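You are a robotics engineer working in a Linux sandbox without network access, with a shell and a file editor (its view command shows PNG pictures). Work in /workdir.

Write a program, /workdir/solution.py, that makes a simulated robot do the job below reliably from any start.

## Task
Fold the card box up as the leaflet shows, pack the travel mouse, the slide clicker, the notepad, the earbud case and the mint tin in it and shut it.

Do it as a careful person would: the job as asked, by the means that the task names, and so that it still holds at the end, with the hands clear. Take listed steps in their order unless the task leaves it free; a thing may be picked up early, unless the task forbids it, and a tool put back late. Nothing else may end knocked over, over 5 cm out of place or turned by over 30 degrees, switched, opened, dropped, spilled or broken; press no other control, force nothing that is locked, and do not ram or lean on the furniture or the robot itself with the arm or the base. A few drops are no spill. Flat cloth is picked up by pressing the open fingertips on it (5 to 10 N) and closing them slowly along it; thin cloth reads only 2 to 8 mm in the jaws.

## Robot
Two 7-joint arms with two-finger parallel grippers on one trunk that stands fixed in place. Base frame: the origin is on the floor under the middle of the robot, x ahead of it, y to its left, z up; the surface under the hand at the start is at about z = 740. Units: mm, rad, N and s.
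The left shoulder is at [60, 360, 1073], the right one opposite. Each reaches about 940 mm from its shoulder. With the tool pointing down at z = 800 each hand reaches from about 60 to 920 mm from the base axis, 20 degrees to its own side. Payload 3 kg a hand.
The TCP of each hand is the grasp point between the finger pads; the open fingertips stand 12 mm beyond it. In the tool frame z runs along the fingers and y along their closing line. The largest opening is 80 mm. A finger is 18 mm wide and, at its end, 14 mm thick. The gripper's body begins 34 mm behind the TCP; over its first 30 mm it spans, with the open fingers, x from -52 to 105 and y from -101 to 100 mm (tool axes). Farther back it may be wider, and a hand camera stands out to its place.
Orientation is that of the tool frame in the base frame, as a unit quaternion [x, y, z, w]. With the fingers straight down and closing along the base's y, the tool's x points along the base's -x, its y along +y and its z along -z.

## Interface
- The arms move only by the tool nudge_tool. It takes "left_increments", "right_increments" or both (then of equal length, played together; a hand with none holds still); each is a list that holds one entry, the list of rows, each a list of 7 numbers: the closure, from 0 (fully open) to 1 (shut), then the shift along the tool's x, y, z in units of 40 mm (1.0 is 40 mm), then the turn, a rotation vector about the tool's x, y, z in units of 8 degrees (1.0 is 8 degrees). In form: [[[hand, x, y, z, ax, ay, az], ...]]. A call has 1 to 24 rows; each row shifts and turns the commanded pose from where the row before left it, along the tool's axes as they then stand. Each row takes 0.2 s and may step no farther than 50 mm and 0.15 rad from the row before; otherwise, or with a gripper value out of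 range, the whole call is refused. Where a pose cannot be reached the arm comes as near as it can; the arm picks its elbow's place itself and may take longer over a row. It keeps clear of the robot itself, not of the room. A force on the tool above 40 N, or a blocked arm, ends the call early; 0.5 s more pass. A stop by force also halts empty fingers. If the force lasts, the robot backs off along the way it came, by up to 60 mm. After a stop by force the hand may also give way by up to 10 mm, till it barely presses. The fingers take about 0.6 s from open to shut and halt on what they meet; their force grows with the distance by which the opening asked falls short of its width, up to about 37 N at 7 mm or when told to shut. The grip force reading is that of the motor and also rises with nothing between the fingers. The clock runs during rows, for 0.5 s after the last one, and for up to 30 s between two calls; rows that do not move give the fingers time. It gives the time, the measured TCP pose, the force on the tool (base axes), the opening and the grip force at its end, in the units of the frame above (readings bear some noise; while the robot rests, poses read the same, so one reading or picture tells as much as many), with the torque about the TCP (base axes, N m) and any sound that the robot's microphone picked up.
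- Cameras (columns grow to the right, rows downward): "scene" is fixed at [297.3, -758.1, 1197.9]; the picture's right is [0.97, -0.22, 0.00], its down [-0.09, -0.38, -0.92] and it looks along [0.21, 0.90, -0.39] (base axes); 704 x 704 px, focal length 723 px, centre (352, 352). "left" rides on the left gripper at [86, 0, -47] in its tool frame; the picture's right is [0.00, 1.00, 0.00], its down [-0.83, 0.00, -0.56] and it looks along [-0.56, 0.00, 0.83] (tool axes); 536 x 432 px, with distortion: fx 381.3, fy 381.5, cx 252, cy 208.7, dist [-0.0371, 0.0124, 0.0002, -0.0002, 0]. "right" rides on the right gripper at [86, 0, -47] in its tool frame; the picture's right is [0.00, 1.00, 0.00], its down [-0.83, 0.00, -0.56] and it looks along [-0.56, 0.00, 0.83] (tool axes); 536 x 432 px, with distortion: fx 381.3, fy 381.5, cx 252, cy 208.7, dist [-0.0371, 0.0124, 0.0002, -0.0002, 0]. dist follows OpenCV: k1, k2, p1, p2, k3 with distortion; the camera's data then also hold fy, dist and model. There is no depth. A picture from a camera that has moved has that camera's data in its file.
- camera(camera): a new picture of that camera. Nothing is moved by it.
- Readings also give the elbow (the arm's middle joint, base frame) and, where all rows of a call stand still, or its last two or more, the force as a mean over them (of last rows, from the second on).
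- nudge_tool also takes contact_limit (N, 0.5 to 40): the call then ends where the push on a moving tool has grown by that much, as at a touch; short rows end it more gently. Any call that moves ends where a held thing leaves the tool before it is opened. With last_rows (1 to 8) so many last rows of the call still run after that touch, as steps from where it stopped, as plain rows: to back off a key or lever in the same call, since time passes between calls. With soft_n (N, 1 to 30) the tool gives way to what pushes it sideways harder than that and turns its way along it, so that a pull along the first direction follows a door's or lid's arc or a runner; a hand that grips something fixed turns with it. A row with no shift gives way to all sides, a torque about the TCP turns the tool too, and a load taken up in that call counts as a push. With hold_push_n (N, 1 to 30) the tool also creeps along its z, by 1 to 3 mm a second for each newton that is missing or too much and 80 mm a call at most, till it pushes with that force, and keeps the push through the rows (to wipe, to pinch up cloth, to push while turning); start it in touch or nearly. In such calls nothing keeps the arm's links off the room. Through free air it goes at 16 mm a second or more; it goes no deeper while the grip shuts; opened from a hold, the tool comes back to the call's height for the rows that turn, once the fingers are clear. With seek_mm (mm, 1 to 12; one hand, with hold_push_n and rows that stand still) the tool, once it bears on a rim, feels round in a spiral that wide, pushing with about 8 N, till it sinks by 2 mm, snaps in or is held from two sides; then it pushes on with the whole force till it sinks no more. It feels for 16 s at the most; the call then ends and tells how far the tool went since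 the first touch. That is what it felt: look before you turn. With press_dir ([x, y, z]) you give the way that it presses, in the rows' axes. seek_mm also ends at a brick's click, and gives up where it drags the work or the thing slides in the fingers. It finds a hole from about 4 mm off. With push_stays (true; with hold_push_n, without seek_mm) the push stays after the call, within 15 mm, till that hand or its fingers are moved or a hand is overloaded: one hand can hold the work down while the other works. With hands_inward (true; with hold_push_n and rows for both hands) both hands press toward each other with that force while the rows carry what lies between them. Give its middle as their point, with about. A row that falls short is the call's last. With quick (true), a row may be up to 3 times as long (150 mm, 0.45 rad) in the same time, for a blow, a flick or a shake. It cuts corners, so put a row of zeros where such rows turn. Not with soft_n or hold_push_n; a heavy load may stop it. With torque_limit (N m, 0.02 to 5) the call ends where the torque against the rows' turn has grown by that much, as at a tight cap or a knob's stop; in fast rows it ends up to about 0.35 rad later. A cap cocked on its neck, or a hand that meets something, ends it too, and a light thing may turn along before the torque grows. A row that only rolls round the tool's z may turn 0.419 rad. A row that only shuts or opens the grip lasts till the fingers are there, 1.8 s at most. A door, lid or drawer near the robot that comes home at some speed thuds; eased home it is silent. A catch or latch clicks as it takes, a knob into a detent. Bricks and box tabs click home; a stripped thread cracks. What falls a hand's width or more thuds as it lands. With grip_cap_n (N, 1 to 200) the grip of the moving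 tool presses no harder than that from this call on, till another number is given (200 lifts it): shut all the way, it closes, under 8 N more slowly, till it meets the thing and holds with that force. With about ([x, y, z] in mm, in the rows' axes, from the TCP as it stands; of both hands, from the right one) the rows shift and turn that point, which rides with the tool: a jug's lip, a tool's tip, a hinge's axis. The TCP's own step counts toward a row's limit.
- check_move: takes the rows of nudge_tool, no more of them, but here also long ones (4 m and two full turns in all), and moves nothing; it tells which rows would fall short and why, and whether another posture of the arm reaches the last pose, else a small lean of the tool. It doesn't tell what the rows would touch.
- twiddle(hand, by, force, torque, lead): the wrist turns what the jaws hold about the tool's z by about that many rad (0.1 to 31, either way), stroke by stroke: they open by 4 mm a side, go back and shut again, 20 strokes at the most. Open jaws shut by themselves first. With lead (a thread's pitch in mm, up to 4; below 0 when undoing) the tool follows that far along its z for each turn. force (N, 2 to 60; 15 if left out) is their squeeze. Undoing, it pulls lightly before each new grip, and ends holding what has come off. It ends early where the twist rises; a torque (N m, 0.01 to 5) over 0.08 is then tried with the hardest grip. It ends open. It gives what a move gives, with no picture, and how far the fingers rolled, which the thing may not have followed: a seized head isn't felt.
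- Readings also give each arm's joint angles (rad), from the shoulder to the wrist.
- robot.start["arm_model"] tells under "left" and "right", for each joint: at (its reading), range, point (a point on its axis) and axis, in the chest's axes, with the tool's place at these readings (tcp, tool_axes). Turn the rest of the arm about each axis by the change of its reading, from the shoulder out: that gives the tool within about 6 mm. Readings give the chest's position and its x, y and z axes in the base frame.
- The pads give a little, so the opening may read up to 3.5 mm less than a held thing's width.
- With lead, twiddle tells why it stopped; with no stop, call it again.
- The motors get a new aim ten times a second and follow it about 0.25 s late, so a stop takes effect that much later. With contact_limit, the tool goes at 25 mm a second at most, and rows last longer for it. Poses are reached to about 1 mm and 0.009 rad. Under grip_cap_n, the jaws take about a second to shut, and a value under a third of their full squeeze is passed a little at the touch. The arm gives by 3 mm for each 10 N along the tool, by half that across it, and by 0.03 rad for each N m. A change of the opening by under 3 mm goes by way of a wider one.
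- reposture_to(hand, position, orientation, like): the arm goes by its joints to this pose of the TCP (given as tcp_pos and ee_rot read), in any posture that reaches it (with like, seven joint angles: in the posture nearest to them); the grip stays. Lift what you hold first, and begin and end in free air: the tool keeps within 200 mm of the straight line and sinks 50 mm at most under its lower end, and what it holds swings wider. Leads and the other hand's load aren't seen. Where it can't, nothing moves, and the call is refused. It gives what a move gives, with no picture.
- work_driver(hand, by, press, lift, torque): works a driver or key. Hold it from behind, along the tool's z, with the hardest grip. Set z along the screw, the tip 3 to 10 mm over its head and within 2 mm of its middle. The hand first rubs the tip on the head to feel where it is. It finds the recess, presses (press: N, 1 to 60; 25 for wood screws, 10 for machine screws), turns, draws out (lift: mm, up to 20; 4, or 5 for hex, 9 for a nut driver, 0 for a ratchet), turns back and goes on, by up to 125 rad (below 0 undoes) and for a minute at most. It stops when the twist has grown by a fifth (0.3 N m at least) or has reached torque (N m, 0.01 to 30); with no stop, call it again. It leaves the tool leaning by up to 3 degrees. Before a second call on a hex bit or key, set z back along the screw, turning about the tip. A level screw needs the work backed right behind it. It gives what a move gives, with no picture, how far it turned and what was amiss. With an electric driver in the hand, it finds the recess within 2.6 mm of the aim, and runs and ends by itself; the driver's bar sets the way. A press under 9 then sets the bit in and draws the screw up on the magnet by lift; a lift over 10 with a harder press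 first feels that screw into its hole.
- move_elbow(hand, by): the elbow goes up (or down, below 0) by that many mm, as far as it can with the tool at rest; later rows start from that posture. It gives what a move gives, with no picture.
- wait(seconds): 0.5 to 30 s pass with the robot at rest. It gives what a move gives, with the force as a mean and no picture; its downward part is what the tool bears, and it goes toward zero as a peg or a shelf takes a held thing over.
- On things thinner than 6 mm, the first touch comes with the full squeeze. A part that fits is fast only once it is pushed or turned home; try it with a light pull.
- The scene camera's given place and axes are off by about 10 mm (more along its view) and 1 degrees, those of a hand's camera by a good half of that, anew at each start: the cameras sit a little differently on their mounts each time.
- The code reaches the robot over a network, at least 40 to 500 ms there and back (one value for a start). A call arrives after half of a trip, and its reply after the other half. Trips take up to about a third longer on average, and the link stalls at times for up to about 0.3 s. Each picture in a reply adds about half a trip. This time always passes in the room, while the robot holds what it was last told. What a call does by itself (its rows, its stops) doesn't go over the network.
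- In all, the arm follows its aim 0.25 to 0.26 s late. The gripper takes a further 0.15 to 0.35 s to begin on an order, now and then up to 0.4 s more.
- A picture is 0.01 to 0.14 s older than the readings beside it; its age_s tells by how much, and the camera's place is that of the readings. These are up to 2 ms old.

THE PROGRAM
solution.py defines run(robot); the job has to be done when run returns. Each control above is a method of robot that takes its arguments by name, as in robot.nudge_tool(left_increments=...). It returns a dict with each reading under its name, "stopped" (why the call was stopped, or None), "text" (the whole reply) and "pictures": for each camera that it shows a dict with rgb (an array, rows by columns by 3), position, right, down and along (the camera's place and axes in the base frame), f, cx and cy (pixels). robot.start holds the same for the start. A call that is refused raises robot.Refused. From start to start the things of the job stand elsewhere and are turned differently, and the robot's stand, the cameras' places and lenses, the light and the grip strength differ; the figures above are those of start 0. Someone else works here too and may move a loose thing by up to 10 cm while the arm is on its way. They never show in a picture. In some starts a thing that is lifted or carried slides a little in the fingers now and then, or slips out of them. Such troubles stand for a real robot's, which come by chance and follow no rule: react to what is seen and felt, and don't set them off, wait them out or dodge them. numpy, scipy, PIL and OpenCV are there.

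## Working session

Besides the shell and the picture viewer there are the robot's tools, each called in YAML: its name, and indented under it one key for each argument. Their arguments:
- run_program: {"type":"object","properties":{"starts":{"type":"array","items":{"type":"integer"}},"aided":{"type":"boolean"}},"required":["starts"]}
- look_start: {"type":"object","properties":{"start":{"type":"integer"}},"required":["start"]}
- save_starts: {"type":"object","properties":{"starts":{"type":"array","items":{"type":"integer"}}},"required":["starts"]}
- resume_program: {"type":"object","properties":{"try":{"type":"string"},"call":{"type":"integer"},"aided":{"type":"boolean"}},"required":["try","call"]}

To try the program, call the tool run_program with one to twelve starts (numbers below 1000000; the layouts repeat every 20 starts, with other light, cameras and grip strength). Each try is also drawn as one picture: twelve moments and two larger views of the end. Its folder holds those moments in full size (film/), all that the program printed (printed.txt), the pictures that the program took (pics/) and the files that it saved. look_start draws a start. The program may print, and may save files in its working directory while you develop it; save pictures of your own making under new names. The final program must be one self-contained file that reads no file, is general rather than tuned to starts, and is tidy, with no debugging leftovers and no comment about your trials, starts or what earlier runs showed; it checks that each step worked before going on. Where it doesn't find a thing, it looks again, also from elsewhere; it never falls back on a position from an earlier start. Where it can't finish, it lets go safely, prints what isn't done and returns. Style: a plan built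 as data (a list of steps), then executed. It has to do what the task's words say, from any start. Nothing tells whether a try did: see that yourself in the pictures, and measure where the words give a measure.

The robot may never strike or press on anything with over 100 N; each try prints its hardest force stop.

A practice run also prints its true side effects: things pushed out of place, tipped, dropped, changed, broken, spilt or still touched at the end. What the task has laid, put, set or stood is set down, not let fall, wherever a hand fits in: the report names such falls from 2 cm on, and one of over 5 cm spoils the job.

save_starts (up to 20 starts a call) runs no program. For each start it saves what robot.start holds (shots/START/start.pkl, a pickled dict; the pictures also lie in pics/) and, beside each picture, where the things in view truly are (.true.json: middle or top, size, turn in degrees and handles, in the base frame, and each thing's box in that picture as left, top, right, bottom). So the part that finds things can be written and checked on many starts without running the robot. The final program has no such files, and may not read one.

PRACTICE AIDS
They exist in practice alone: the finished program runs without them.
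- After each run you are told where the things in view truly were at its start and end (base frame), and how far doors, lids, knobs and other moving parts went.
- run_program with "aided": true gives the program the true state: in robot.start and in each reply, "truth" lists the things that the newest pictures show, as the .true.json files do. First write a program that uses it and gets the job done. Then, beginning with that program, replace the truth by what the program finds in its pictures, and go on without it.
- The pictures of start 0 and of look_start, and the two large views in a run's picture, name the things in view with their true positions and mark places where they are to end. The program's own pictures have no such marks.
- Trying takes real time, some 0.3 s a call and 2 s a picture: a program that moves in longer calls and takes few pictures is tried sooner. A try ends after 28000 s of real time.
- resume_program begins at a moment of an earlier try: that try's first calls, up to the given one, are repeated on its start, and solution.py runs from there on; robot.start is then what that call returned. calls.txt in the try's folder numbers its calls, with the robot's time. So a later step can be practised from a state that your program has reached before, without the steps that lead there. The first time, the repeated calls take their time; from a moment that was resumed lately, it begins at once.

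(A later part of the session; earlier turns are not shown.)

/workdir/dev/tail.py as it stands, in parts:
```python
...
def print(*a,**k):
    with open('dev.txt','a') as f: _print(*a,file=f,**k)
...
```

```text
truly, at the start (base frame, mm): card box middle [469.0, 188.0, 741.0], turned -5.0 degrees; travel mouse middle [541.0, -193.0, 754.0], turned 93.0 degrees; card box inside top [470.0, 190.0, 743.0], turned -5.0 degrees; slide clicker middle [371.0, -218.0, 749.0], turned 165.0 degrees; notepad middle [664.0, -99.0, 750.0], turned -86.0 degrees; earbud case middle [319.0, -42.0, 751.0], turned 59.0 degrees; mint tin middle [422.0, -87.0, 749.0], turned 124.0 degrees; green bag roll middle [545.0, -325.0, 822.0], turned -90.0 degrees; black bag roll middle [450.0, -325.0, 822.0], turned -90.0 degrees; box leaflet middle [714.0, 194.0, 873.0], turned -93.0 degrees; blue bag roll middle [355.0, -325.0, 822.0], turned -90.0 degrees; card box right back ear middle [599.0, 283.0, 741.0], turned to 0.0 degrees (shut 90.0, open 0.0); rod middle [450.0, -414.0, 760.0], turned -90.0 degrees; card box right side middle [590.0, 178.0, 741.0], turned to 0.0 degrees (shut 90.0, open 0.0); rod middle [450.0, -454.0, 760.0], turned -90.0 degrees; card box right lid wing middle [597.0, 388.0, 741.0], turned to 0.0 degrees (shut 90.0, open 0.0)
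truly, at the end (base frame, mm): card box middle [398.0, 124.0, 741.0], turned -2.0 degrees; blue bag roll middle [355.0, -325.0, 822.0], turned -90.0 degrees; black bag roll middle [450.0, -325.0, 822.0], turned -90.0 degrees; green bag roll middle [545.0, -325.0, 822.0], turned -90.0 degrees; rod middle [450.0, -414.0, 760.0], turned -90.0 degrees; rod middle [450.0, -454.0, 760.0], turned -90.0 degrees; rod rest middle [450.0, -455.0, 751.0], turned 0.0 degrees; rod middle [450.0, -494.0, 760.0], turned -90.0 degrees; card box wall top middle [395.0, 46.0, 791.0], turned to 88.9 degrees (shut 90.0, open 0.0); card box back wall middle [401.0, 207.0, 766.0], turned to 87.4 degrees (shut 90.0, open 0.0); card box front wall middle [395.0, 42.0, 766.0], turned to 89.5 degrees (shut 90.0, open 0.0); card box left back ear middle [331.0, 205.0, 766.0], turned to 89.4 degrees (shut 90.0, open 0.0); card box inner wall middle [395.0, 49.0, 767.0], turned to 91.6 degrees (shut 90.0, open 0.0); card box lid middle [398.0, 131.0, 791.0], turned to 92.3 degrees (shut 90.0, open 0.0)
truly, parts that move: card box right back ear turns from 90 (shut) to 0 (open) degrees: 0 at the start, -28.5 to 148.6 on the way, 89.4 at the end; card box right side turns from 90 (shut) to 0 (open) degrees: 0 at the start, 0 to 148.4 on the way, 89.2 at the end; card box right lid wing turns from 90 (shut) to 0 (open) degrees: 0 at the start, 0 to 155.4 on the way, 90.1 at the end; card box back wall turns from 90 (shut) to 0 (open) degrees: -0 at the start, -3.2 to 90.5 on the way, 87.4 at the end; card box right front ear turns from 90 (shut) to 0 (open) degrees: -0 at the start, -28.1 to 149.4 on the way, 89.6 at the end; card box lid turns from 90 (shut) to 0 (open) degrees: 0 at the start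, -3.7 to 92.3 on the way, 92.3 at the end; card box left back ear turns from 90 (shut) to 0 (open) degrees: 0 at the start, -9.6 to 148.3 on the way, 89.4 at the end; card box left side turns from 90 (shut) to 0 (open) degrees: 0 at the start, 0 to 147.1 on the way, 89.1 at the end
pack the travel mouse: the travel mouse has slipped from the jaws
pack the travel mouse: the travel mouse has slipped from the jaws
pack the mint tin: the mint tin has slipped from the jaws
shut the lid: the lid stands at only 46 degrees
The box is packed and shut.

start 127: the program ran to its end; ended at 1211 s after 595 calls; force stops 2, the hardest at 40 N; side effects: none; picture: runs/091_start127/film.png
truly, at the start (base frame, mm): card box middle [496.0, 174.0, 741.0], turned -17.0 degrees; travel mouse middle [425.0, -165.0, 754.0], turned -122.0 degrees; card box inside top [497.0, 175.0, 743.0], turned -17.0 degrees; slide clicker middle [592.0, -202.0, 749.0], turned 170.0 degrees; notepad middle [673.0, -107.0, 750.0], turned 51.0 degrees; earbud case middle [539.0, -107.0, 751.0], turned -174.0 degrees; mint tin middle [678.0, -190.0, 749.0], turned -159.0 degrees; black bag roll middle [550.0, -375.0, 822.0], turned -90.0 degrees; blue bag roll middle [455.0, -375.0, 822.0], turned -90.0 degrees; green bag roll middle [645.0, -375.0, 822.0], turned -90.0 degrees; card box back wall middle [528.0, 275.0, 741.0], turned to -0.0 degrees (shut 90.0, open 0.0); card box right back ear middle [643.0, 239.0, 741.0], turned to 0.0 degrees (shut 90.0, open 0.0); card box right side middle [612.0, 138.0, 741.0], turned to 0.0 degrees (shut 90.0, open 0.0); card box left back ear middle [412.0, 310.0, 741.0], turned to 0.0 degrees (shut 90.0, open 0.0); card box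 left side middle [381.0, 209.0, 741.0], turned to 0.0 degrees (shut 90.0, open 0.0); card box lid middle [557.0, 372.0, 741.0], turned to 0.0 degrees (shut 90.0, open 0.0)
truly, at the end (base frame, mm): card box middle [459.0, 75.0, 741.0], turned -1.0 degrees; blue bag roll middle [455.0, -375.0, 822.0], turned -90.0 degrees; black bag roll middle [550.0, -375.0, 822.0], turned -90.0 degrees; green bag roll middle [645.0, -375.0, 822.0], turned -90.0 degrees; card box wall top middle [458.0, -3.0, 791.0], turned to 88.1 degrees (shut 90.0, open 0.0); rod middle [550.0, -463.0, 760.0], turned -90.0 degrees; card box front wall middle [458.0, -7.0, 766.0], turned to 89.5 degrees (shut 90.0, open 0.0); card box lid flap middle [458.0, 4.0, 772.0], turned to 86.1 degrees (shut 90.0, open 0.0); card box inner wall middle [458.0, 0.0, 767.0], turned to 92.4 degrees (shut 90.0, open 0.0); rod middle [550.0, -503.0, 760.0], turned -90.0 degrees; rod rest middle [550.0, -505.0, 751.0], turned 0.0 degrees; rod middle [550.0, -543.0, 760.0], turned -90.0 degrees; card box lid middle [459.0, 82.0, 791.0], turned to 92.1 degrees (shut 90.0, open 0.0); card box left lid wing middle [368.0, 80.0, 772.0], turned to 92.8 degrees (shut 90.0, open 0.0); card box left side middle [362.0, 77.0, 766.0], turned to 89.2 degrees (shut 90.0, open 0.0); card box back wall middle [461.0, 158.0, 766.0], turned to 87.4 degrees (shut 90.0, open 0.0)
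truly, parts that move: card box back wall turns from 90 (shut) to 0 (open) degrees: -0 at the start, -1.2 to 90.5 on the way, 87.4 at the end; card box right back ear turns from 90 (shut) to 0 (open) degrees: 0 at the start, -28 to 147.2 on the way, 89.4 at the end; card box right side turns from 90 (shut) to 0 (open) degrees: 0 at the start, 0 to 148.3 on the way, 89.2 at the end; card box left back ear turns from 90 (shut) to 0 (open) degrees: 0 at the start, -4.4 to 147.7 on the way, 89.4 at the end; card box left side turns from 90 (shut) to 0 (open) degrees: 0 at the start, 0 to 143.9 on the way, 89.2 at the end; card box lid turns from 90 (shut) to 0 (open) degrees: 0 at the start, -3.7 to 92.1 on the way, 92.1 at the end; card box front wall turns from 90 (shut) to 0 (open) degrees: -0 at the start, -0.6 to 91 on the way, 89.5 at the end; card box right lid wing turns from 90 (shut) to 0 (open) degrees: 0 at the start, 0 to 152.4 on the way, 89.2 at the end
set the near wing square: the near wing stands at only 83 degrees
set the near wing square: the near wing stands at only 50 degrees
pack the mint tin: the mint tin has slipped from the jaws
The box is packed and shut.

start 128: the program ran to its end; ended at 811 s after 357 calls; force stops 7, the hardest at 48 N; side effects: none; picture: runs/091_start128/film.png
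truly, at the start (base frame, mm): card box middle [492.0, 181.0, 741.0], turned -15.0 degrees; travel mouse middle [500.0, -95.0, 754.0], turned 150.0 degrees; card box inside top [493.0, 183.0, 743.0], turned -15.0 degrees; slide clicker middle [500.0, -222.0, 749.0], turned 95.0 degrees; notepad middle [641.0, -249.0, 750.0], turned -172.0 degrees; earbud case middle [691.0, -174.0, 751.0], turned 160.0 degrees; mint tin middle [647.0, -69.0, 749.0], turned 6.0 degrees; green bag roll middle [645.0, -325.0, 822.0], turned -90.0 degrees; black bag roll middle [550.0, -325.0, 822.0], turned -90.0 degrees; blue bag roll middle [455.0, -325.0, 822.0], turned -90.0 degrees; rod middle [550.0, -413.0, 760.0], turned -90.0 degrees; rod middle [550.0, -453.0, 760.0], turned -90.0 degrees; rod rest middle [550.0, -455.0, 751.0], turned 0.0 degrees; box leaflet middle [809.0, 270.0, 873.0], turned -93.0 degrees; rod middle [550.0, -493.0, 760.0], turned -90.0 degrees; card box right side middle [609.0, 151.0, 741.0], turned to 0.0 degrees (shut 90.0, open 0.0)
truly, at the end (base frame, mm): card box middle [473.0, 159.0, 742.0], turned 0.0 degrees; travel mouse middle [435.0, -131.0, 754.0], turned 147.0 degrees; card box inside top [473.0, 160.0, 743.0], turned 0.0 degrees; slide clicker middle [500.0, -222.0, 749.0], turned 95.0 degrees; notepad middle [641.0, -249.0, 750.0], turned -172.0 degrees; earbud case middle [691.0, -174.0, 751.0], turned 160.0 degrees; mint tin middle [647.0, -69.0, 749.0], turned 6.0 degrees; blue bag roll middle [455.0, -325.0, 822.0], turned -90.0 degrees; black bag roll middle [550.0, -325.0, 822.0], turned -90.0 degrees; card box lid flap middle [476.0, 462.0, 742.0], turned to 1.2 degrees (shut 90.0, open 0.0); card box left lid wing middle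 [364.0, 370.0, 742.0], turned to 0.5 degrees (shut 90.0, open 0.0); card box lid middle [475.0, 366.0, 741.0], turned to 0.0 degrees (shut 90.0, open 0.0); green bag roll middle [645.0, -325.0, 822.0], turned -90.0 degrees; rod middle [550.0, -413.0, 760.0], turned -90.0 degrees; card box right lid wing middle [586.0, 368.0, 742.0], turned to 1.2 degrees (shut 90.0, open 0.0); rod middle [550.0, -453.0, 760.0], turned -90.0 degrees
truly, parts that move: card box right side turns from 90 (shut) to 0 (open) degrees: 0 at the start, 0 to 146.4 on the way, 84.3 at the end; card box right back ear turns from 90 (shut) to 0 (open) degrees: 0 at the start, -23.6 to 148.1 on the way, 84.2 at the end; card box back wall turns from 90 (shut) to 0 (open) degrees: -0 at the start, -1 to 4.1 on the way, -0 at the end; card box right lid wing turns from 90 (shut) to 0 (open) degrees: 0 at the start, 0 to 1.4 on the way, 1.2 at the end; card box right front ear turns from 90 (shut) to 0 (open) degrees: -0 at the start, -23.3 to 149.9 on the way, 86.2 at the end; card box left back ear turns from 90 (shut) to 0 (open) degrees: 0 at the start, -8 to 148.4 on the way, 84.3 at the end; card box left side turns from 90 (shut) to 0 (open) degrees: 0 at the start, 0 to 145.9 on the way, 83.8 at the end; card box lid turns from 90 (shut) to 0 (open) degrees: 0 at the start, 0 to 1 on the way, 0 at the end
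roll the inner wall in: stopped in row 3 (right hand): the force on the tool passed its limit at 40 N (the readings are from after the stop); the commanded pose is now the measured one
roll the inner wall in: stopped in row 2 (right hand): the force on the tool passed its limit at 48 N (the readings are from after the stop); the commanded pose is now the measured one
roll the inner wall in: stopped in row 3 (right hand): the force on the tool passed its limit at 43 N (the readings are from after the stop); the commanded pose is now the measured one
roll the inner wall in: stopped in row 13 (right hand): the force on the tool passed its limit at 40 N (the readings are from after the stop); the commanded pose is now the measured one
roll the inner wall in: stopped in row 3 (right hand): the force on the tool passed its limit at 40 N (the readings are from after the stop); the commanded pose is now the measured one
roll the inner wall in: stopped in row 4 (right hand): the force on the tool passed its limit at 42 N (the readings are from after the stop); the commanded pose is now the measured one
roll the inner wall in: stopped in row 2 (right hand): the force on the tool passed its limit at 46 N (the readings are from after the stop); the commanded pose is now the measured one
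Not done: roll the inner wall in; raise the far wing; set the far wing square; raise the near wing; set the near wing square; raise the flap of the lid; raise the back wall; pack the travel mouse; pack the slide clicker; pack the notepad; pack the earbud case; pack the mint tin; shut the lid; press the lid and the front home

start 129: the program ran to its end; ended at 1245 s after 613 calls; force stops 5, the hardest at 40 N; side effects: none; picture: runs/091_start129/film.png
truly, at the start (base frame, mm): card box middle [511.0, 232.0, 741.0], turned 30.0 degrees; travel mouse middle [440.0, -66.0, 754.0], turned 73.0 degrees; card box inside top [510.0, 234.0, 743.0], turned 30.0 degrees; slide clicker middle [630.0, -68.0, 749.0], turned 24.0 degrees; notepad middle [509.0, -196.0, 750.0], turned -55.0 degrees; earbud case middle [711.0, -244.0, 751.0], turned -139.0 degrees; mint tin middle [602.0, -227.0, 749.0], turned -158.0 degrees; black bag roll middle [550.0, -325.0, 822.0], turned -90.0 degrees; blue bag roll middle [455.0, -325.0, 822.0], turned -90.0 degrees; green bag roll middle [645.0, -325.0, 822.0], turned -90.0 degrees; rod middle [550.0, -414.0, 760.0], turned -90.0 degrees; rod middle [550.0, -454.0, 760.0], turned -90.0 degrees; rod rest middle [550.0, -455.0, 751.0], turned 0.0 degrees; rod middle [550.0, -494.0, 760.0], turned -90.0 degrees; card box left side middle [406.0, 172.0, 741.0], turned to 0.0 degrees (shut 90.0, open 0.0); card box front wall middle [564.0, 140.0, 741.0], turned to -0.0 degrees (shut 90.0, open 0.0)
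truly, at the end (base frame, mm): blue bag roll middle [455.0, -325.0, 822.0], turned -90.0 degrees; black bag roll middle [550.0, -325.0, 822.0], turned -90.0 degrees; green bag roll middle [645.0, -325.0, 822.0], turned -90.0 degrees; rod middle [550.0, -414.0, 760.0], turned -90.0 degrees; rod middle [550.0, -454.0, 760.0], turned -90.0 degrees; rod rest middle [550.0, -455.0, 751.0], turned 0.0 degrees; rod middle [550.0, -494.0, 760.0], turned -90.0 degrees; card box wall top middle [461.0, 47.0, 791.0], turned to 88.5 degrees (shut 90.0, open 0.0); card box back wall middle [460.0, 208.0, 766.0], turned to 87.4 degrees (shut 90.0, open 0.0); card box front wall middle [461.0, 43.0, 766.0], turned to 89.5 degrees (shut 90.0, open 0.0); card box inner wall middle [461.0, 50.0, 767.0], turned to 92.1 degrees (shut 90.0, open 0.0); card box lid middle [461.0, 132.0, 790.0], turned to 92.8 degrees (shut 90.0, open 0.0)
truly, parts that move: card box left side turns from 90 (shut) to 0 (open) degrees: 0 at the start, 0 to 145.5 on the way, 89.3 at the end; card box front wall turns from 90 (shut) to 0 (open) degrees: -0 at the start, -1.8 to 90.8 on the way, 89.5 at the end; card box back wall turns from 90 (shut) to 0 (open) degrees: -0 at the start, -2.4 to 90.5 on the way, 87.4 at the end; card box wall top turns from 90 (shut) to 0 (open) degrees: -0 at the start, -0.3 to 89.3 on the way, 88.5 at the end; card box left front ear turns from 90 (shut) to 0 (open) degrees: -0 at the start, -21 to 150.3 on the way, 89.6 at the end; card box left back ear turns from 90 (shut) to 0 (open) degrees: 0 at the start, -7.4 to 147.4 on the way, 89.4 at the end; card box right side turns from 90 (shut) to 0 (open) degrees: 0 at the start, 0 to 148.5 on the way, 89.3 at the end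; card box right back ear turns from 90 (shut) to 0 (open) degrees: 0 at the start, -28.8 to 149.3 on the way, 89.4 at the end
set the near wing square: stopped in row 2 (right hand): the force on the tool passed its limit at 40 N (the readings are from after the stop); the commanded pose is now the measured one
The box is packed and shut.

start 130: the program ran to its end; ended at 1211 s after 605 calls; force stops 2, the hardest at 40 N; side effects: none; picture: runs/091_start130/film.png
truly, at the start (base frame, mm): card box middle [549.0, 168.0, 741.0], turned 8.0 degrees; travel mouse middle [509.0, -123.0, 754.0], turned 71.0 degrees; card box inside top [548.0, 169.0, 743.0], turned 8.0 degrees; slide clicker middle [582.0, -250.0, 749.0], turned 136.0 degrees; notepad middle [680.0, -200.0, 750.0], turned -14.0 degrees; earbud case middle [647.0, -72.0, 751.0], turned 41.0 degrees; mint tin middle [770.0, -204.0, 749.0], turned 34.0 degrees; blue bag roll middle [505.0, -375.0, 822.0], turned -90.0 degrees; black bag roll middle [600.0, -375.0, 822.0], turned -90.0 degrees; card box right side middle [669.0, 185.0, 741.0], turned to 0.0 degrees (shut 90.0, open 0.0); card box right back ear middle [653.0, 290.0, 741.0], turned to 0.0 degrees (shut 90.0, open 0.0); card box back wall middle [533.0, 273.0, 741.0], turned to -0.0 degrees (shut 90.0, open 0.0); card box right front ear middle [684.0, 79.0, 741.0], turned to -0.0 degrees (shut 90.0, open 0.0); card box front wall middle [564.0, 63.0, 741.0], turned to -0.0 degrees (shut 90.0, open 0.0); card box wall top middle [568.0, 35.0, 741.0], turned to -0.0 degrees (shut 90.0, open 0.0); green bag roll middle [695.0, -375.0, 822.0], turned -90.0 degrees
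truly, at the end (base frame, mm): card box middle [510.0, 106.0, 741.0], turned 1.0 degrees; blue bag roll middle [505.0, -375.0, 822.0], turned -90.0 degrees; black bag roll middle [600.0, -375.0, 822.0], turned -90.0 degrees; green bag roll middle [695.0, -375.0, 822.0], turned -90.0 degrees; rod middle [600.0, -464.0, 760.0], turned -90.0 degrees; card box wall top middle [511.0, 27.0, 791.0], turned to 88.8 degrees (shut 90.0, open 0.0); rod middle [600.0, -504.0, 760.0], turned -90.0 degrees; card box front wall middle [511.0, 24.0, 766.0], turned to 89.5 degrees (shut 90.0, open 0.0); card box inner wall middle [511.0, 31.0, 767.0], turned to 91.7 degrees (shut 90.0, open 0.0); rod rest middle [600.0, -505.0, 751.0], turned 0.0 degrees; card box back wall middle [510.0, 189.0, 766.0], turned to 87.4 degrees (shut 90.0, open 0.0); rod middle [600.0, -544.0, 760.0], turned -90.0 degrees
truly, parts that move: card box right side turns from 90 (shut) to 0 (open) degrees: 0 at the start, 0 to 145.8 on the way, 89.3 at the end; card box right back ear turns from 90 (shut) to 0 (open) degrees: 0 at the start, -22 to 149.6 on the way, 89.4 at the end; card box back wall turns from 90 (shut) to 0 (open) degrees: -0 at the start, -0.8 to 90.5 on the way, 87.4 at the end; card box right front ear turns from 90 (shut) to 0 (open) degrees: -0 at the start, -21.7 to 148.2 on the way, 89.6 at the end; card box front wall turns from 90 (shut) to 0 (open) degrees: -0 at the start, -2.5 to 91 on the way, 89.5 at the end; card box wall top turns from 90 (shut) to 0 (open) degrees: -0 at the start, -0.2 to 88.8 on the way, 88.8 at the end; card box inner wall turns from 90 (shut) to 0 (open) degrees: 0 at the start, 0 to 121.8 on the way, 91.7 at the end; card box left side turns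 from 90 (shut) to 0 (open) degrees: 0 at the start, 0 to 147.1 on the way, 89.1 at the end
raise the near side: the near side is not between the fingers
set the near wing square: the near wing stands at only 49 degrees
The box is packed and shut.

start 131: the program ran to its end; ended at 1274 s after 604 calls; force stops 0; side effects: none; picture: runs/091_start131/film.png
truly, at the start (base frame, mm): card box middle [546.0, 91.0, 741.0], turned -22.0 degrees; travel mouse middle [514.0, -208.0, 754.0], turned 92.0 degrees; card box inside top [546.0, 93.0, 743.0], turned -22.0 degrees; slide clicker middle [704.0, -172.0, 749.0], turned 70.0 degrees; notepad middle [488.0, -303.0, 750.0], turned 145.0 degrees; earbud case middle [655.0, -278.0, 751.0], turned -31.0 degrees; mint tin middle [767.0, -359.0, 749.0], turned 153.0 degrees; blue bag roll middle [505.0, -475.0, 822.0], turned -90.0 degrees; card box front wall middle [506.0, -7.0, 741.0], turned to -0.0 degrees (shut 90.0, open 0.0); card box wall top middle [495.0, -33.0, 741.0], turned to -0.0 degrees (shut 90.0, open 0.0); card box left front ear middle [393.0, 38.0, 741.0], turned to -0.0 degrees (shut 90.0, open 0.0); card box left side middle [434.0, 137.0, 741.0], turned to 0.0 degrees (shut 90.0, open 0.0); card box inner wall middle [485.0, -58.0, 741.0], turned to -0.0 degrees (shut 90.0, open 0.0); black bag roll middle [600.0, -475.0, 822.0], turned -90.0 degrees; card box back wall middle [586.0, 190.0, 741.0], turned to -0.0 degrees (shut 90.0, open 0.0); card box right front ear middle [617.0, -54.0, 741.0], turned to -0.0 degrees (shut 90.0, open 0.0)
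truly, at the end (base frame, mm): card box middle [515.0, -1.0, 741.0], turned 0.0 degrees; travel mouse middle [456.0, -16.0, 757.0], turned 180.0 degrees; blue bag roll middle [505.0, -475.0, 822.0], turned -90.0 degrees; card box wall top middle [514.0, -80.0, 791.0], turned to 89.0 degrees (shut 90.0, open 0.0); card box front wall middle [514.0, -83.0, 766.0], turned to 89.5 degrees (shut 90.0, open 0.0); card box lid flap middle [514.0, -72.0, 770.0], turned to 85.6 degrees (shut 90.0, open 0.0); card box inner wall middle [514.0, -77.0, 767.0], turned to 91.5 degrees (shut 90.0, open 0.0); black bag roll middle [600.0, -475.0, 822.0], turned -90.0 degrees; card box left lid wing middle [424.0, 3.0, 772.0], turned to 93.2 degrees (shut 90.0, open 0.0); card box left side middle [418.0, -1.0, 766.0], turned to 89.2 degrees (shut 90.0, open 0.0); card box lid middle [515.0, 6.0, 790.0], turned to 92.6 degrees (shut 90.0, open 0.0); green bag roll middle [695.0, -475.0, 822.0], turned -90.0 degrees; card box right side middle [611.0, -2.0, 766.0], turned to 89.2 degrees (shut 90.0, open 0.0); rod middle [600.0, -563.0, 760.0], turned -90.0 degrees; card box back wall middle [515.0, 81.0, 766.0], turned to 87.4 degrees (shut 90.0, open 0.0)
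truly, parts that move: card box front wall turns from 90 (shut) to 0 (open) degrees: -0 at the start, -1.6 to 91.1 on the way, 89.5 at the end; card box wall top turns from 90 (shut) to 0 (open) degrees: -0 at the start, -0.3 to 89 on the way, 89 at the end; card box left front ear turns from 90 (shut) to 0 (open) degrees: -0 at the start, -18.3 to 150.4 on the way, 89.6 at the end; card box left side turns from 90 (shut) to 0 (open) degrees: 0 at the start, 0 to 144.4 on the way, 89.2 at the end; card box inner wall turns from 90 (shut) to 0 (open) degrees: -0 at the start, -0 to 122.8 on the way, 91.5 at the end; card box back wall turns from 90 (shut) to 0 (open) degrees: -0 at the start, -2.7 to 90.5 on the way, 87.4 at the end; card box right front ear turns from 90 (shut) to 0 (open) degrees: -0 at the start, -21.6 to 148.3 on the way, 89.6 at the end; card box right side turns from 90 (shut) to 0 (open) degrees: 0 at the start, 0 to 145.7 on the way, 89.2 at the end
set the near wing square: the near wing stands at only 86 degrees
pack the earbud case: the earbud case is not in the jaws
The box is packed and shut.
```

```bash
cd /workdir && ls runs/091_start124 runs/091_start124/pics | tr '\n' ' '; echo; head -c 600 runs/091_start124/calls.txt; echo ...; wc runs/091_start124/calls.txt; sed -n '195,300p' runs/091_start124/calls.txt | cut -c1-110
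```

```text
runs/091_start124: calls.txt film film.png pics printed.txt solution.py  runs/091_start124/pics: 000_left.json 000_left.png 000_right.json 000_right.png 000_scene.json 000_scene.png 003_right.json 003_right.png 006_left.json 006_left.png 010_left.json 010_left.png 012_left.json 012_left.png 015_left.json 015_left.png 022_right.json 022_right.png 024_right.json 024_right.png 027_right.json 027_right.png 031_right.json 031_right.png 034_right.json 034_right.png 036_right.json 036_right.png 041_left.json 041_left.png 061_left.json 061_left.png 079_left.json 079_left.png 099_left.json 099_left.png 116_left.json 116_left.png 140_left.json 140_left.png 155_left.json 155_left.png 173_left.json 173_left.png 191_left.json 191_left.png 211_left.json 211_left.png 229_left.json 229_left.png 232_right.json 232_right.png 254_left.json 254_left.png 257_right.json 257_right.png 293_left.json 293_left.png 354_left.json 354_left.png 376_left.json 376_left.png 379_left.json 379_left.png 381_left.json 381_left.png 386_left.json 386_left.png 389_left.json 389_left.png 393_left.json 393_left.png 398_left.json 398_left.png 401_left.json 401_left.png 404_left.json 404_left.png 409_left.json 409_left.png 412_left.json 412_left.png 416_left.json 416_left.png 421_left.json 421_left.png 424_left.json 424_left.png 427_left.json 427_left.png 432_left.json 432_left.png 435_left.json 435_left.png 438_left.json 438_left.png 444_left.json 444_left.png 447_left.json 447_left.png 450_left.json 450_left.png 
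1 2.1 s nudge_tool
2 3.1 s reposture_to
3 3.5 s camera
4 5.6 s nudge_tool
5 5.9 s camera
6 8.1 s nudge_tool
7 10.8 s nudge_tool
8 11.2 s camera
9 14.2 s nudge_tool
10 14.6 s camera
11 18.2 s nudge_tool
12 18.6 s camera
13 22.1 s nudge_tool
14 23.7 s reposture_to
15 29.3 s nudge_tool
16 31.1 s reposture_to
17 31.5 s camera
18 34.3 s nudge_tool
19 34.7 s camera
20 37.3 s nudge_tool
21 37.6 s camera
22 41.9 s nudge_tool
23 43.4 s reposture_to
24 43.8 s camera
25 48.0 s nudge_tool
26 48.3 s camera
27 50.6 s nudge_tool
28 50.9 s camera
29 53.4 s nudge_tool
30 55.9 s nudge_tool
31 57.2 s reposture_t...
 397 1588 8699 runs/091_start124/calls.txt
195 450.2 s nudge_tool
196 453.7 s nudge_tool
197 456.0 s nudge_tool
198 458.6 s nudge_tool
199 460.3 s nudge_tool
200 462.4 s nudge_tool
201 464.0 s nudge_tool
202 469.9 s nudge_tool
203 471.8 s wait
204 474.8 s nudge_tool
205 476.5 s nudge_tool
206 478.6 s nudge_tool
207 480.6 s nudge_tool
208 483.9 s nudge_tool
209 487.6 s nudge_tool
210 490.6 s nudge_tool
211 490.9 s camera
212 494.4 s nudge_tool
213 497.4 s nudge_tool
214 497.7 s camera
215 500.2 s nudge_tool
216 504.8 s nudge_tool
217 506.5 s nudge_tool
218 507.9 s nudge_tool
219 510.2 s nudge_tool
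220 512.5 s nudge_tool
221 515.9 s nudge_tool
222 517.8 s nudge_tool
223 519.8 s nudge_tool
224 521.7 s nudge_tool
225 523.8 s nudge_tool
226 525.7 s nudge_tool
227 529.4 s nudge_tool
228 531.0 s reposture_to
229 533.6 s nudge_tool
230 535.5 s nudge_tool
231 539.4 s nudge_tool
232 543.6 s nudge_tool
233 544.6 s nudge_tool
234 546.7 s nudge_tool
235 548.4 s nudge_tool
236 550.0 s nudge_tool
237 551.7 s nudge_tool
238 557.4 s nudge_tool
239 559.4 s nudge_tool
240 560.9 s nudge_tool
241 562.3 s nudge_tool
242 563.5 s nudge_tool
243 566.2 s nudge_tool
244 568.3 s reposture_to
245 572.3 s nudge_tool
246 573.6 s reposture_to
247 574.0 s camera
248 578.5 s nudge_tool
249 579.6 s nudge_tool
250 581.7 s nudge_tool
251 583.4 s nudge_tool
252 585.0 s nudge_tool
253 586.7 s nudge_tool
254 588.7 s nudge_tool
255 590.4 s nudge_tool
256 593.7 s nudge_tool
257 595.7 s nudge_tool
258 597.6 s nudge_tool
259 599.3 s nudge_tool
260 600.9 s nudge_tool
261 603.0 s nudge_tool
262 604.9 s nudge_tool
263 606.1 s nudge_tool
264 608.2 s nudge_tool
265 610.0 s nudge_tool
266 611.9 s nudge_tool
267 613.6 s nudge_tool
268 615.3 s nudge_tool
269 616.9 s nudge_tool
270 618.6 s nudge_tool
271 620.2 s nudge_tool
272 621.9 s nudge_tool
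273 623.6 s nudge_tool
274 625.2 s nudge_tool
275 626.9 s nudge_tool
276 628.6 s nudge_tool
277 630.2 s nudge_tool
278 631.9 s nudge_tool
279 633.6 s nudge_tool
280 635.2 s nudge_tool
281 636.9 s nudge_tool
282 643.7 s wait
283 650.6 s wait
284 657.5 s wait
285 664.3 s wait
286 666.0 s nudge_tool
287 672.8 s wait
288 679.7 s wait
289 686.5 s wait
290 693.4 s wait
291 700.2 s wait
292 707.1 s wait
293 714.0 s wait
294 720.8 s wait
295 722.1 s nudge_tool
296 724.8 s nudge_tool
297 726.2 s nudge_tool
298 727.5 s nudge_tool
299 730.5 s nudge_tool
300 732.9 s reposture_to
```

View /workdir/runs/091_start124/film.png

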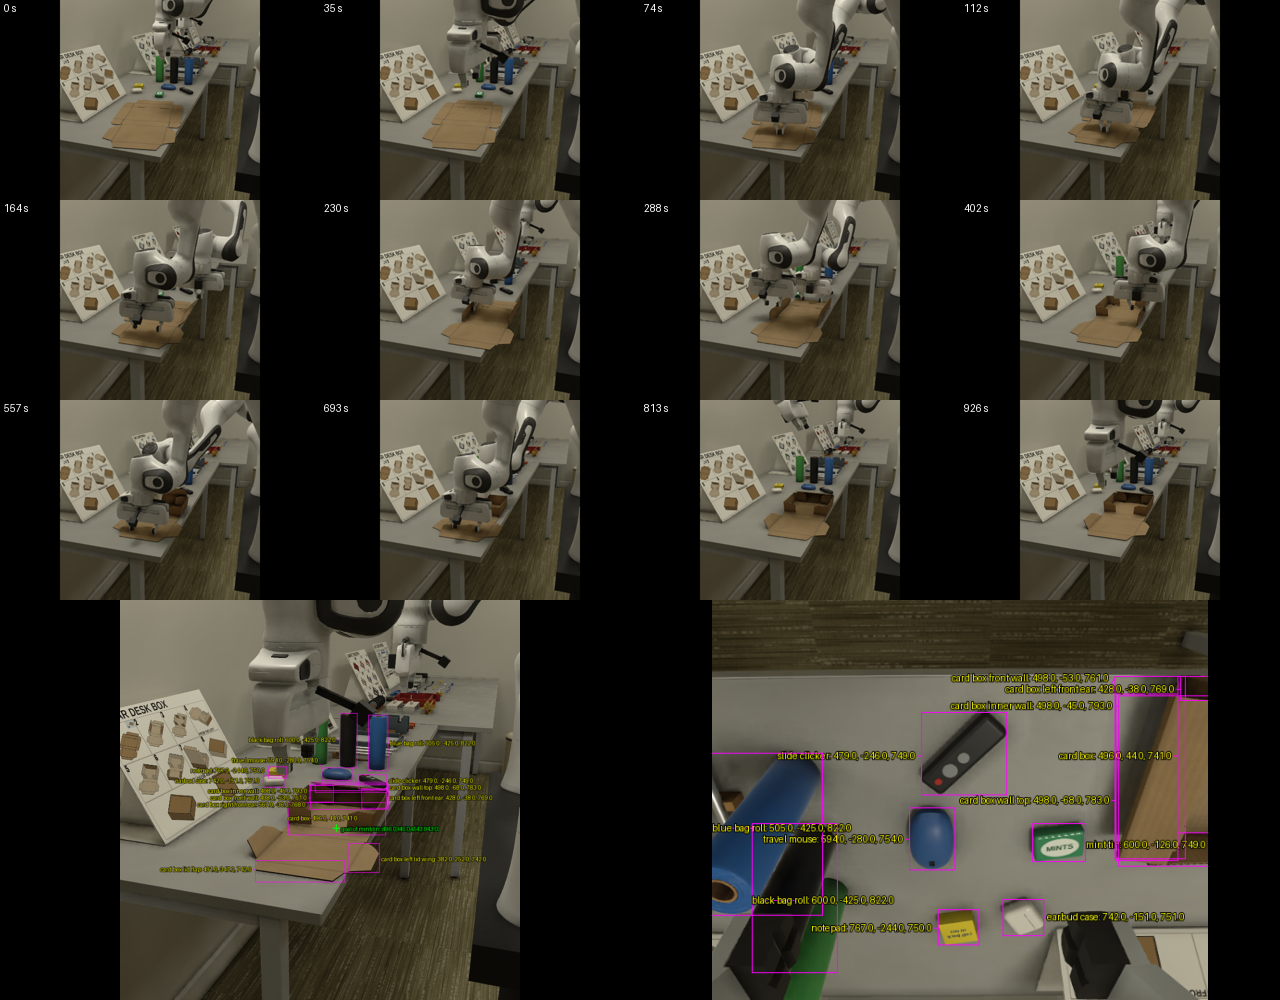

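```bash
cd /workdir && python3 - <<'EOF'
from PIL import Image
import glob
def sheet(files,out,cols=3,s=1.0):
    ims=[Image.open(f).convert('RGB') for f in files]; w,h=ims[0].size; w=int(w*s);h=int(h*s)
    S=Image.new('RGB',(w*cols,h*((len(ims)+cols-1)//cols)))
    for i,m in enumerate(ims): S.paste(m.resize((w,h)),(w*(i%cols),h*(i//cols)))
    S.save(out)
d='runs/091_start124/pics/'
print(sorted(x[-13:-4] for x in glob.glob('runs/091_start128/pics/*.png'))[-14:])
fs=[d+n+'_left.png' for n in ('293','354','376')]+sorted(glob.glob('runs/091_start128/pics/*left.png'))[-8:][:3]
print(fs); sheet(fs,'pics/f124.png',3,0.9)
EOF
grep -n camera runs/091_start128/calls.txt | tail -14 | cut -d: -f2 | tr '\n' ';'
```

```text
['/331_left', '/350_left', '/371_left', '/392_left', '000_right', '000_scene', '002_right', '019_right', '023_right', '026_right', '029_right', '031_right', '034_right', '228_right']
['runs/091_start124/pics/293_left.png', 'runs/091_start124/pics/354_left.png', 'runs/091_start124/pics/376_left.png', 'runs/091_start128/pics/225_left.png', 'runs/091_start128/pics/263_left.png', 'runs/091_start128/pics/289_left.png']
108 239.0 s camera;121 276.5 s camera;136 312.3 s camera;151 349.8 s camera;168 393.6 s camera;184 432.3 s camera;187 437.2 s camera;219 513.3 s camera;243 563.3 s camera;263 608.1 s camera;282 648.6 s camera;300 687.2 s camera;320 729.2 s camera;340 771.9 s camera;
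```

View /workdir/pics/f124.png

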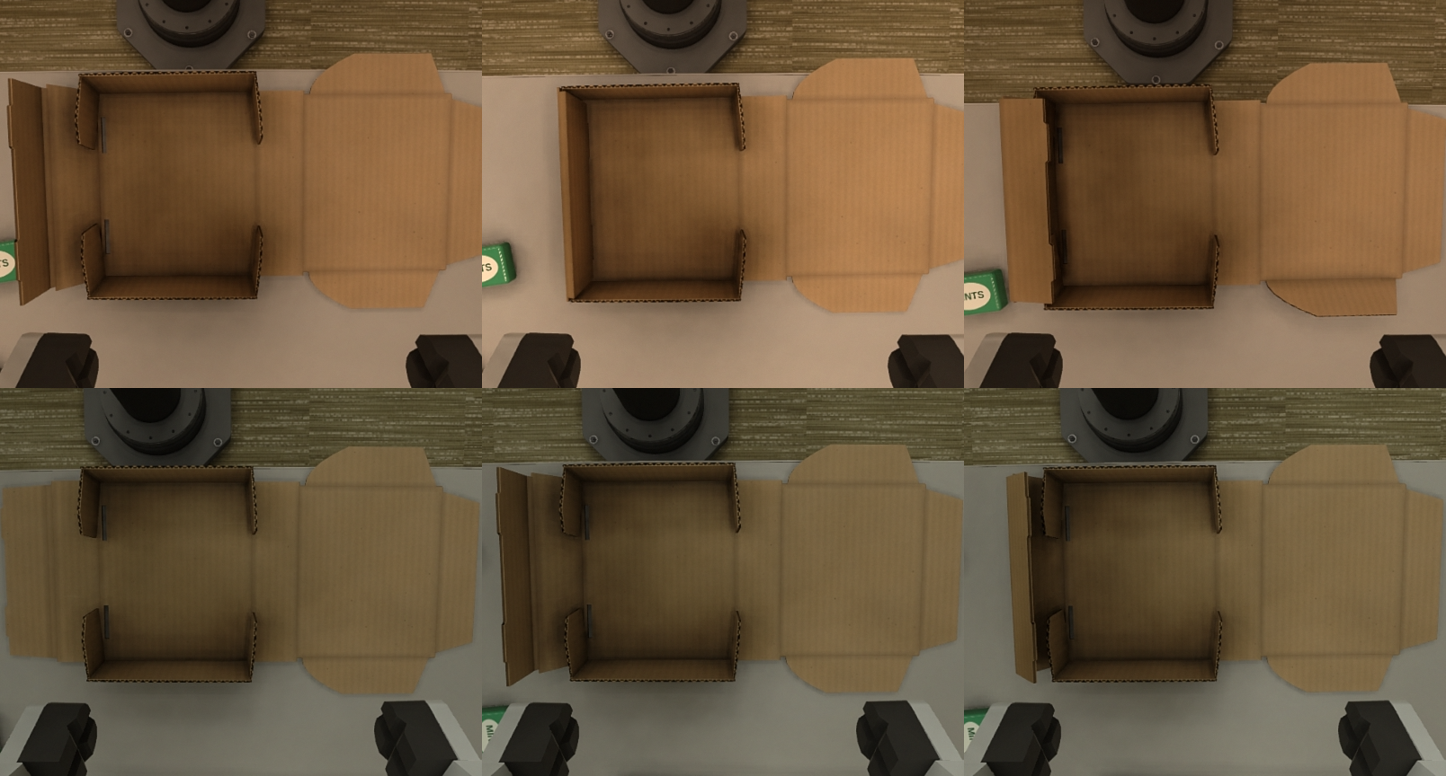

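```bash
cd /workdir && sed -n '219,243p' runs/091_start128/calls.txt | tr '\n' ';'; python3 dev/build.py last=10 trace=10
```

```text
219 513.3 s camera;220 517.8 s nudge_tool;221 518.9 s nudge_tool;222 520.9 s nudge_tool;223 522.8 s nudge_tool;224 524.4 s nudge_tool;225 526.1 s nudge_tool;226 528.3 s nudge_tool;227 529.7 s nudge_tool;228 533.0 s nudge_tool;229 535.0 s nudge_tool;230 537.4 s nudge_tool;231 539.0 s nudge_tool;232 540.7 s nudge_tool;233 542.0 s nudge_tool;234 543.8 s wait;235 546.6 s nudge_tool;236 547.6 s nudge_tool;237 549.7 s nudge_tool;238 552.8 s nudge_tool;239 554.4 s reposture_to;240 558.4 s nudge_tool;241 561.6 s nudge_tool;242 563.0 s reposture_to;243 563.3 s camera;
```

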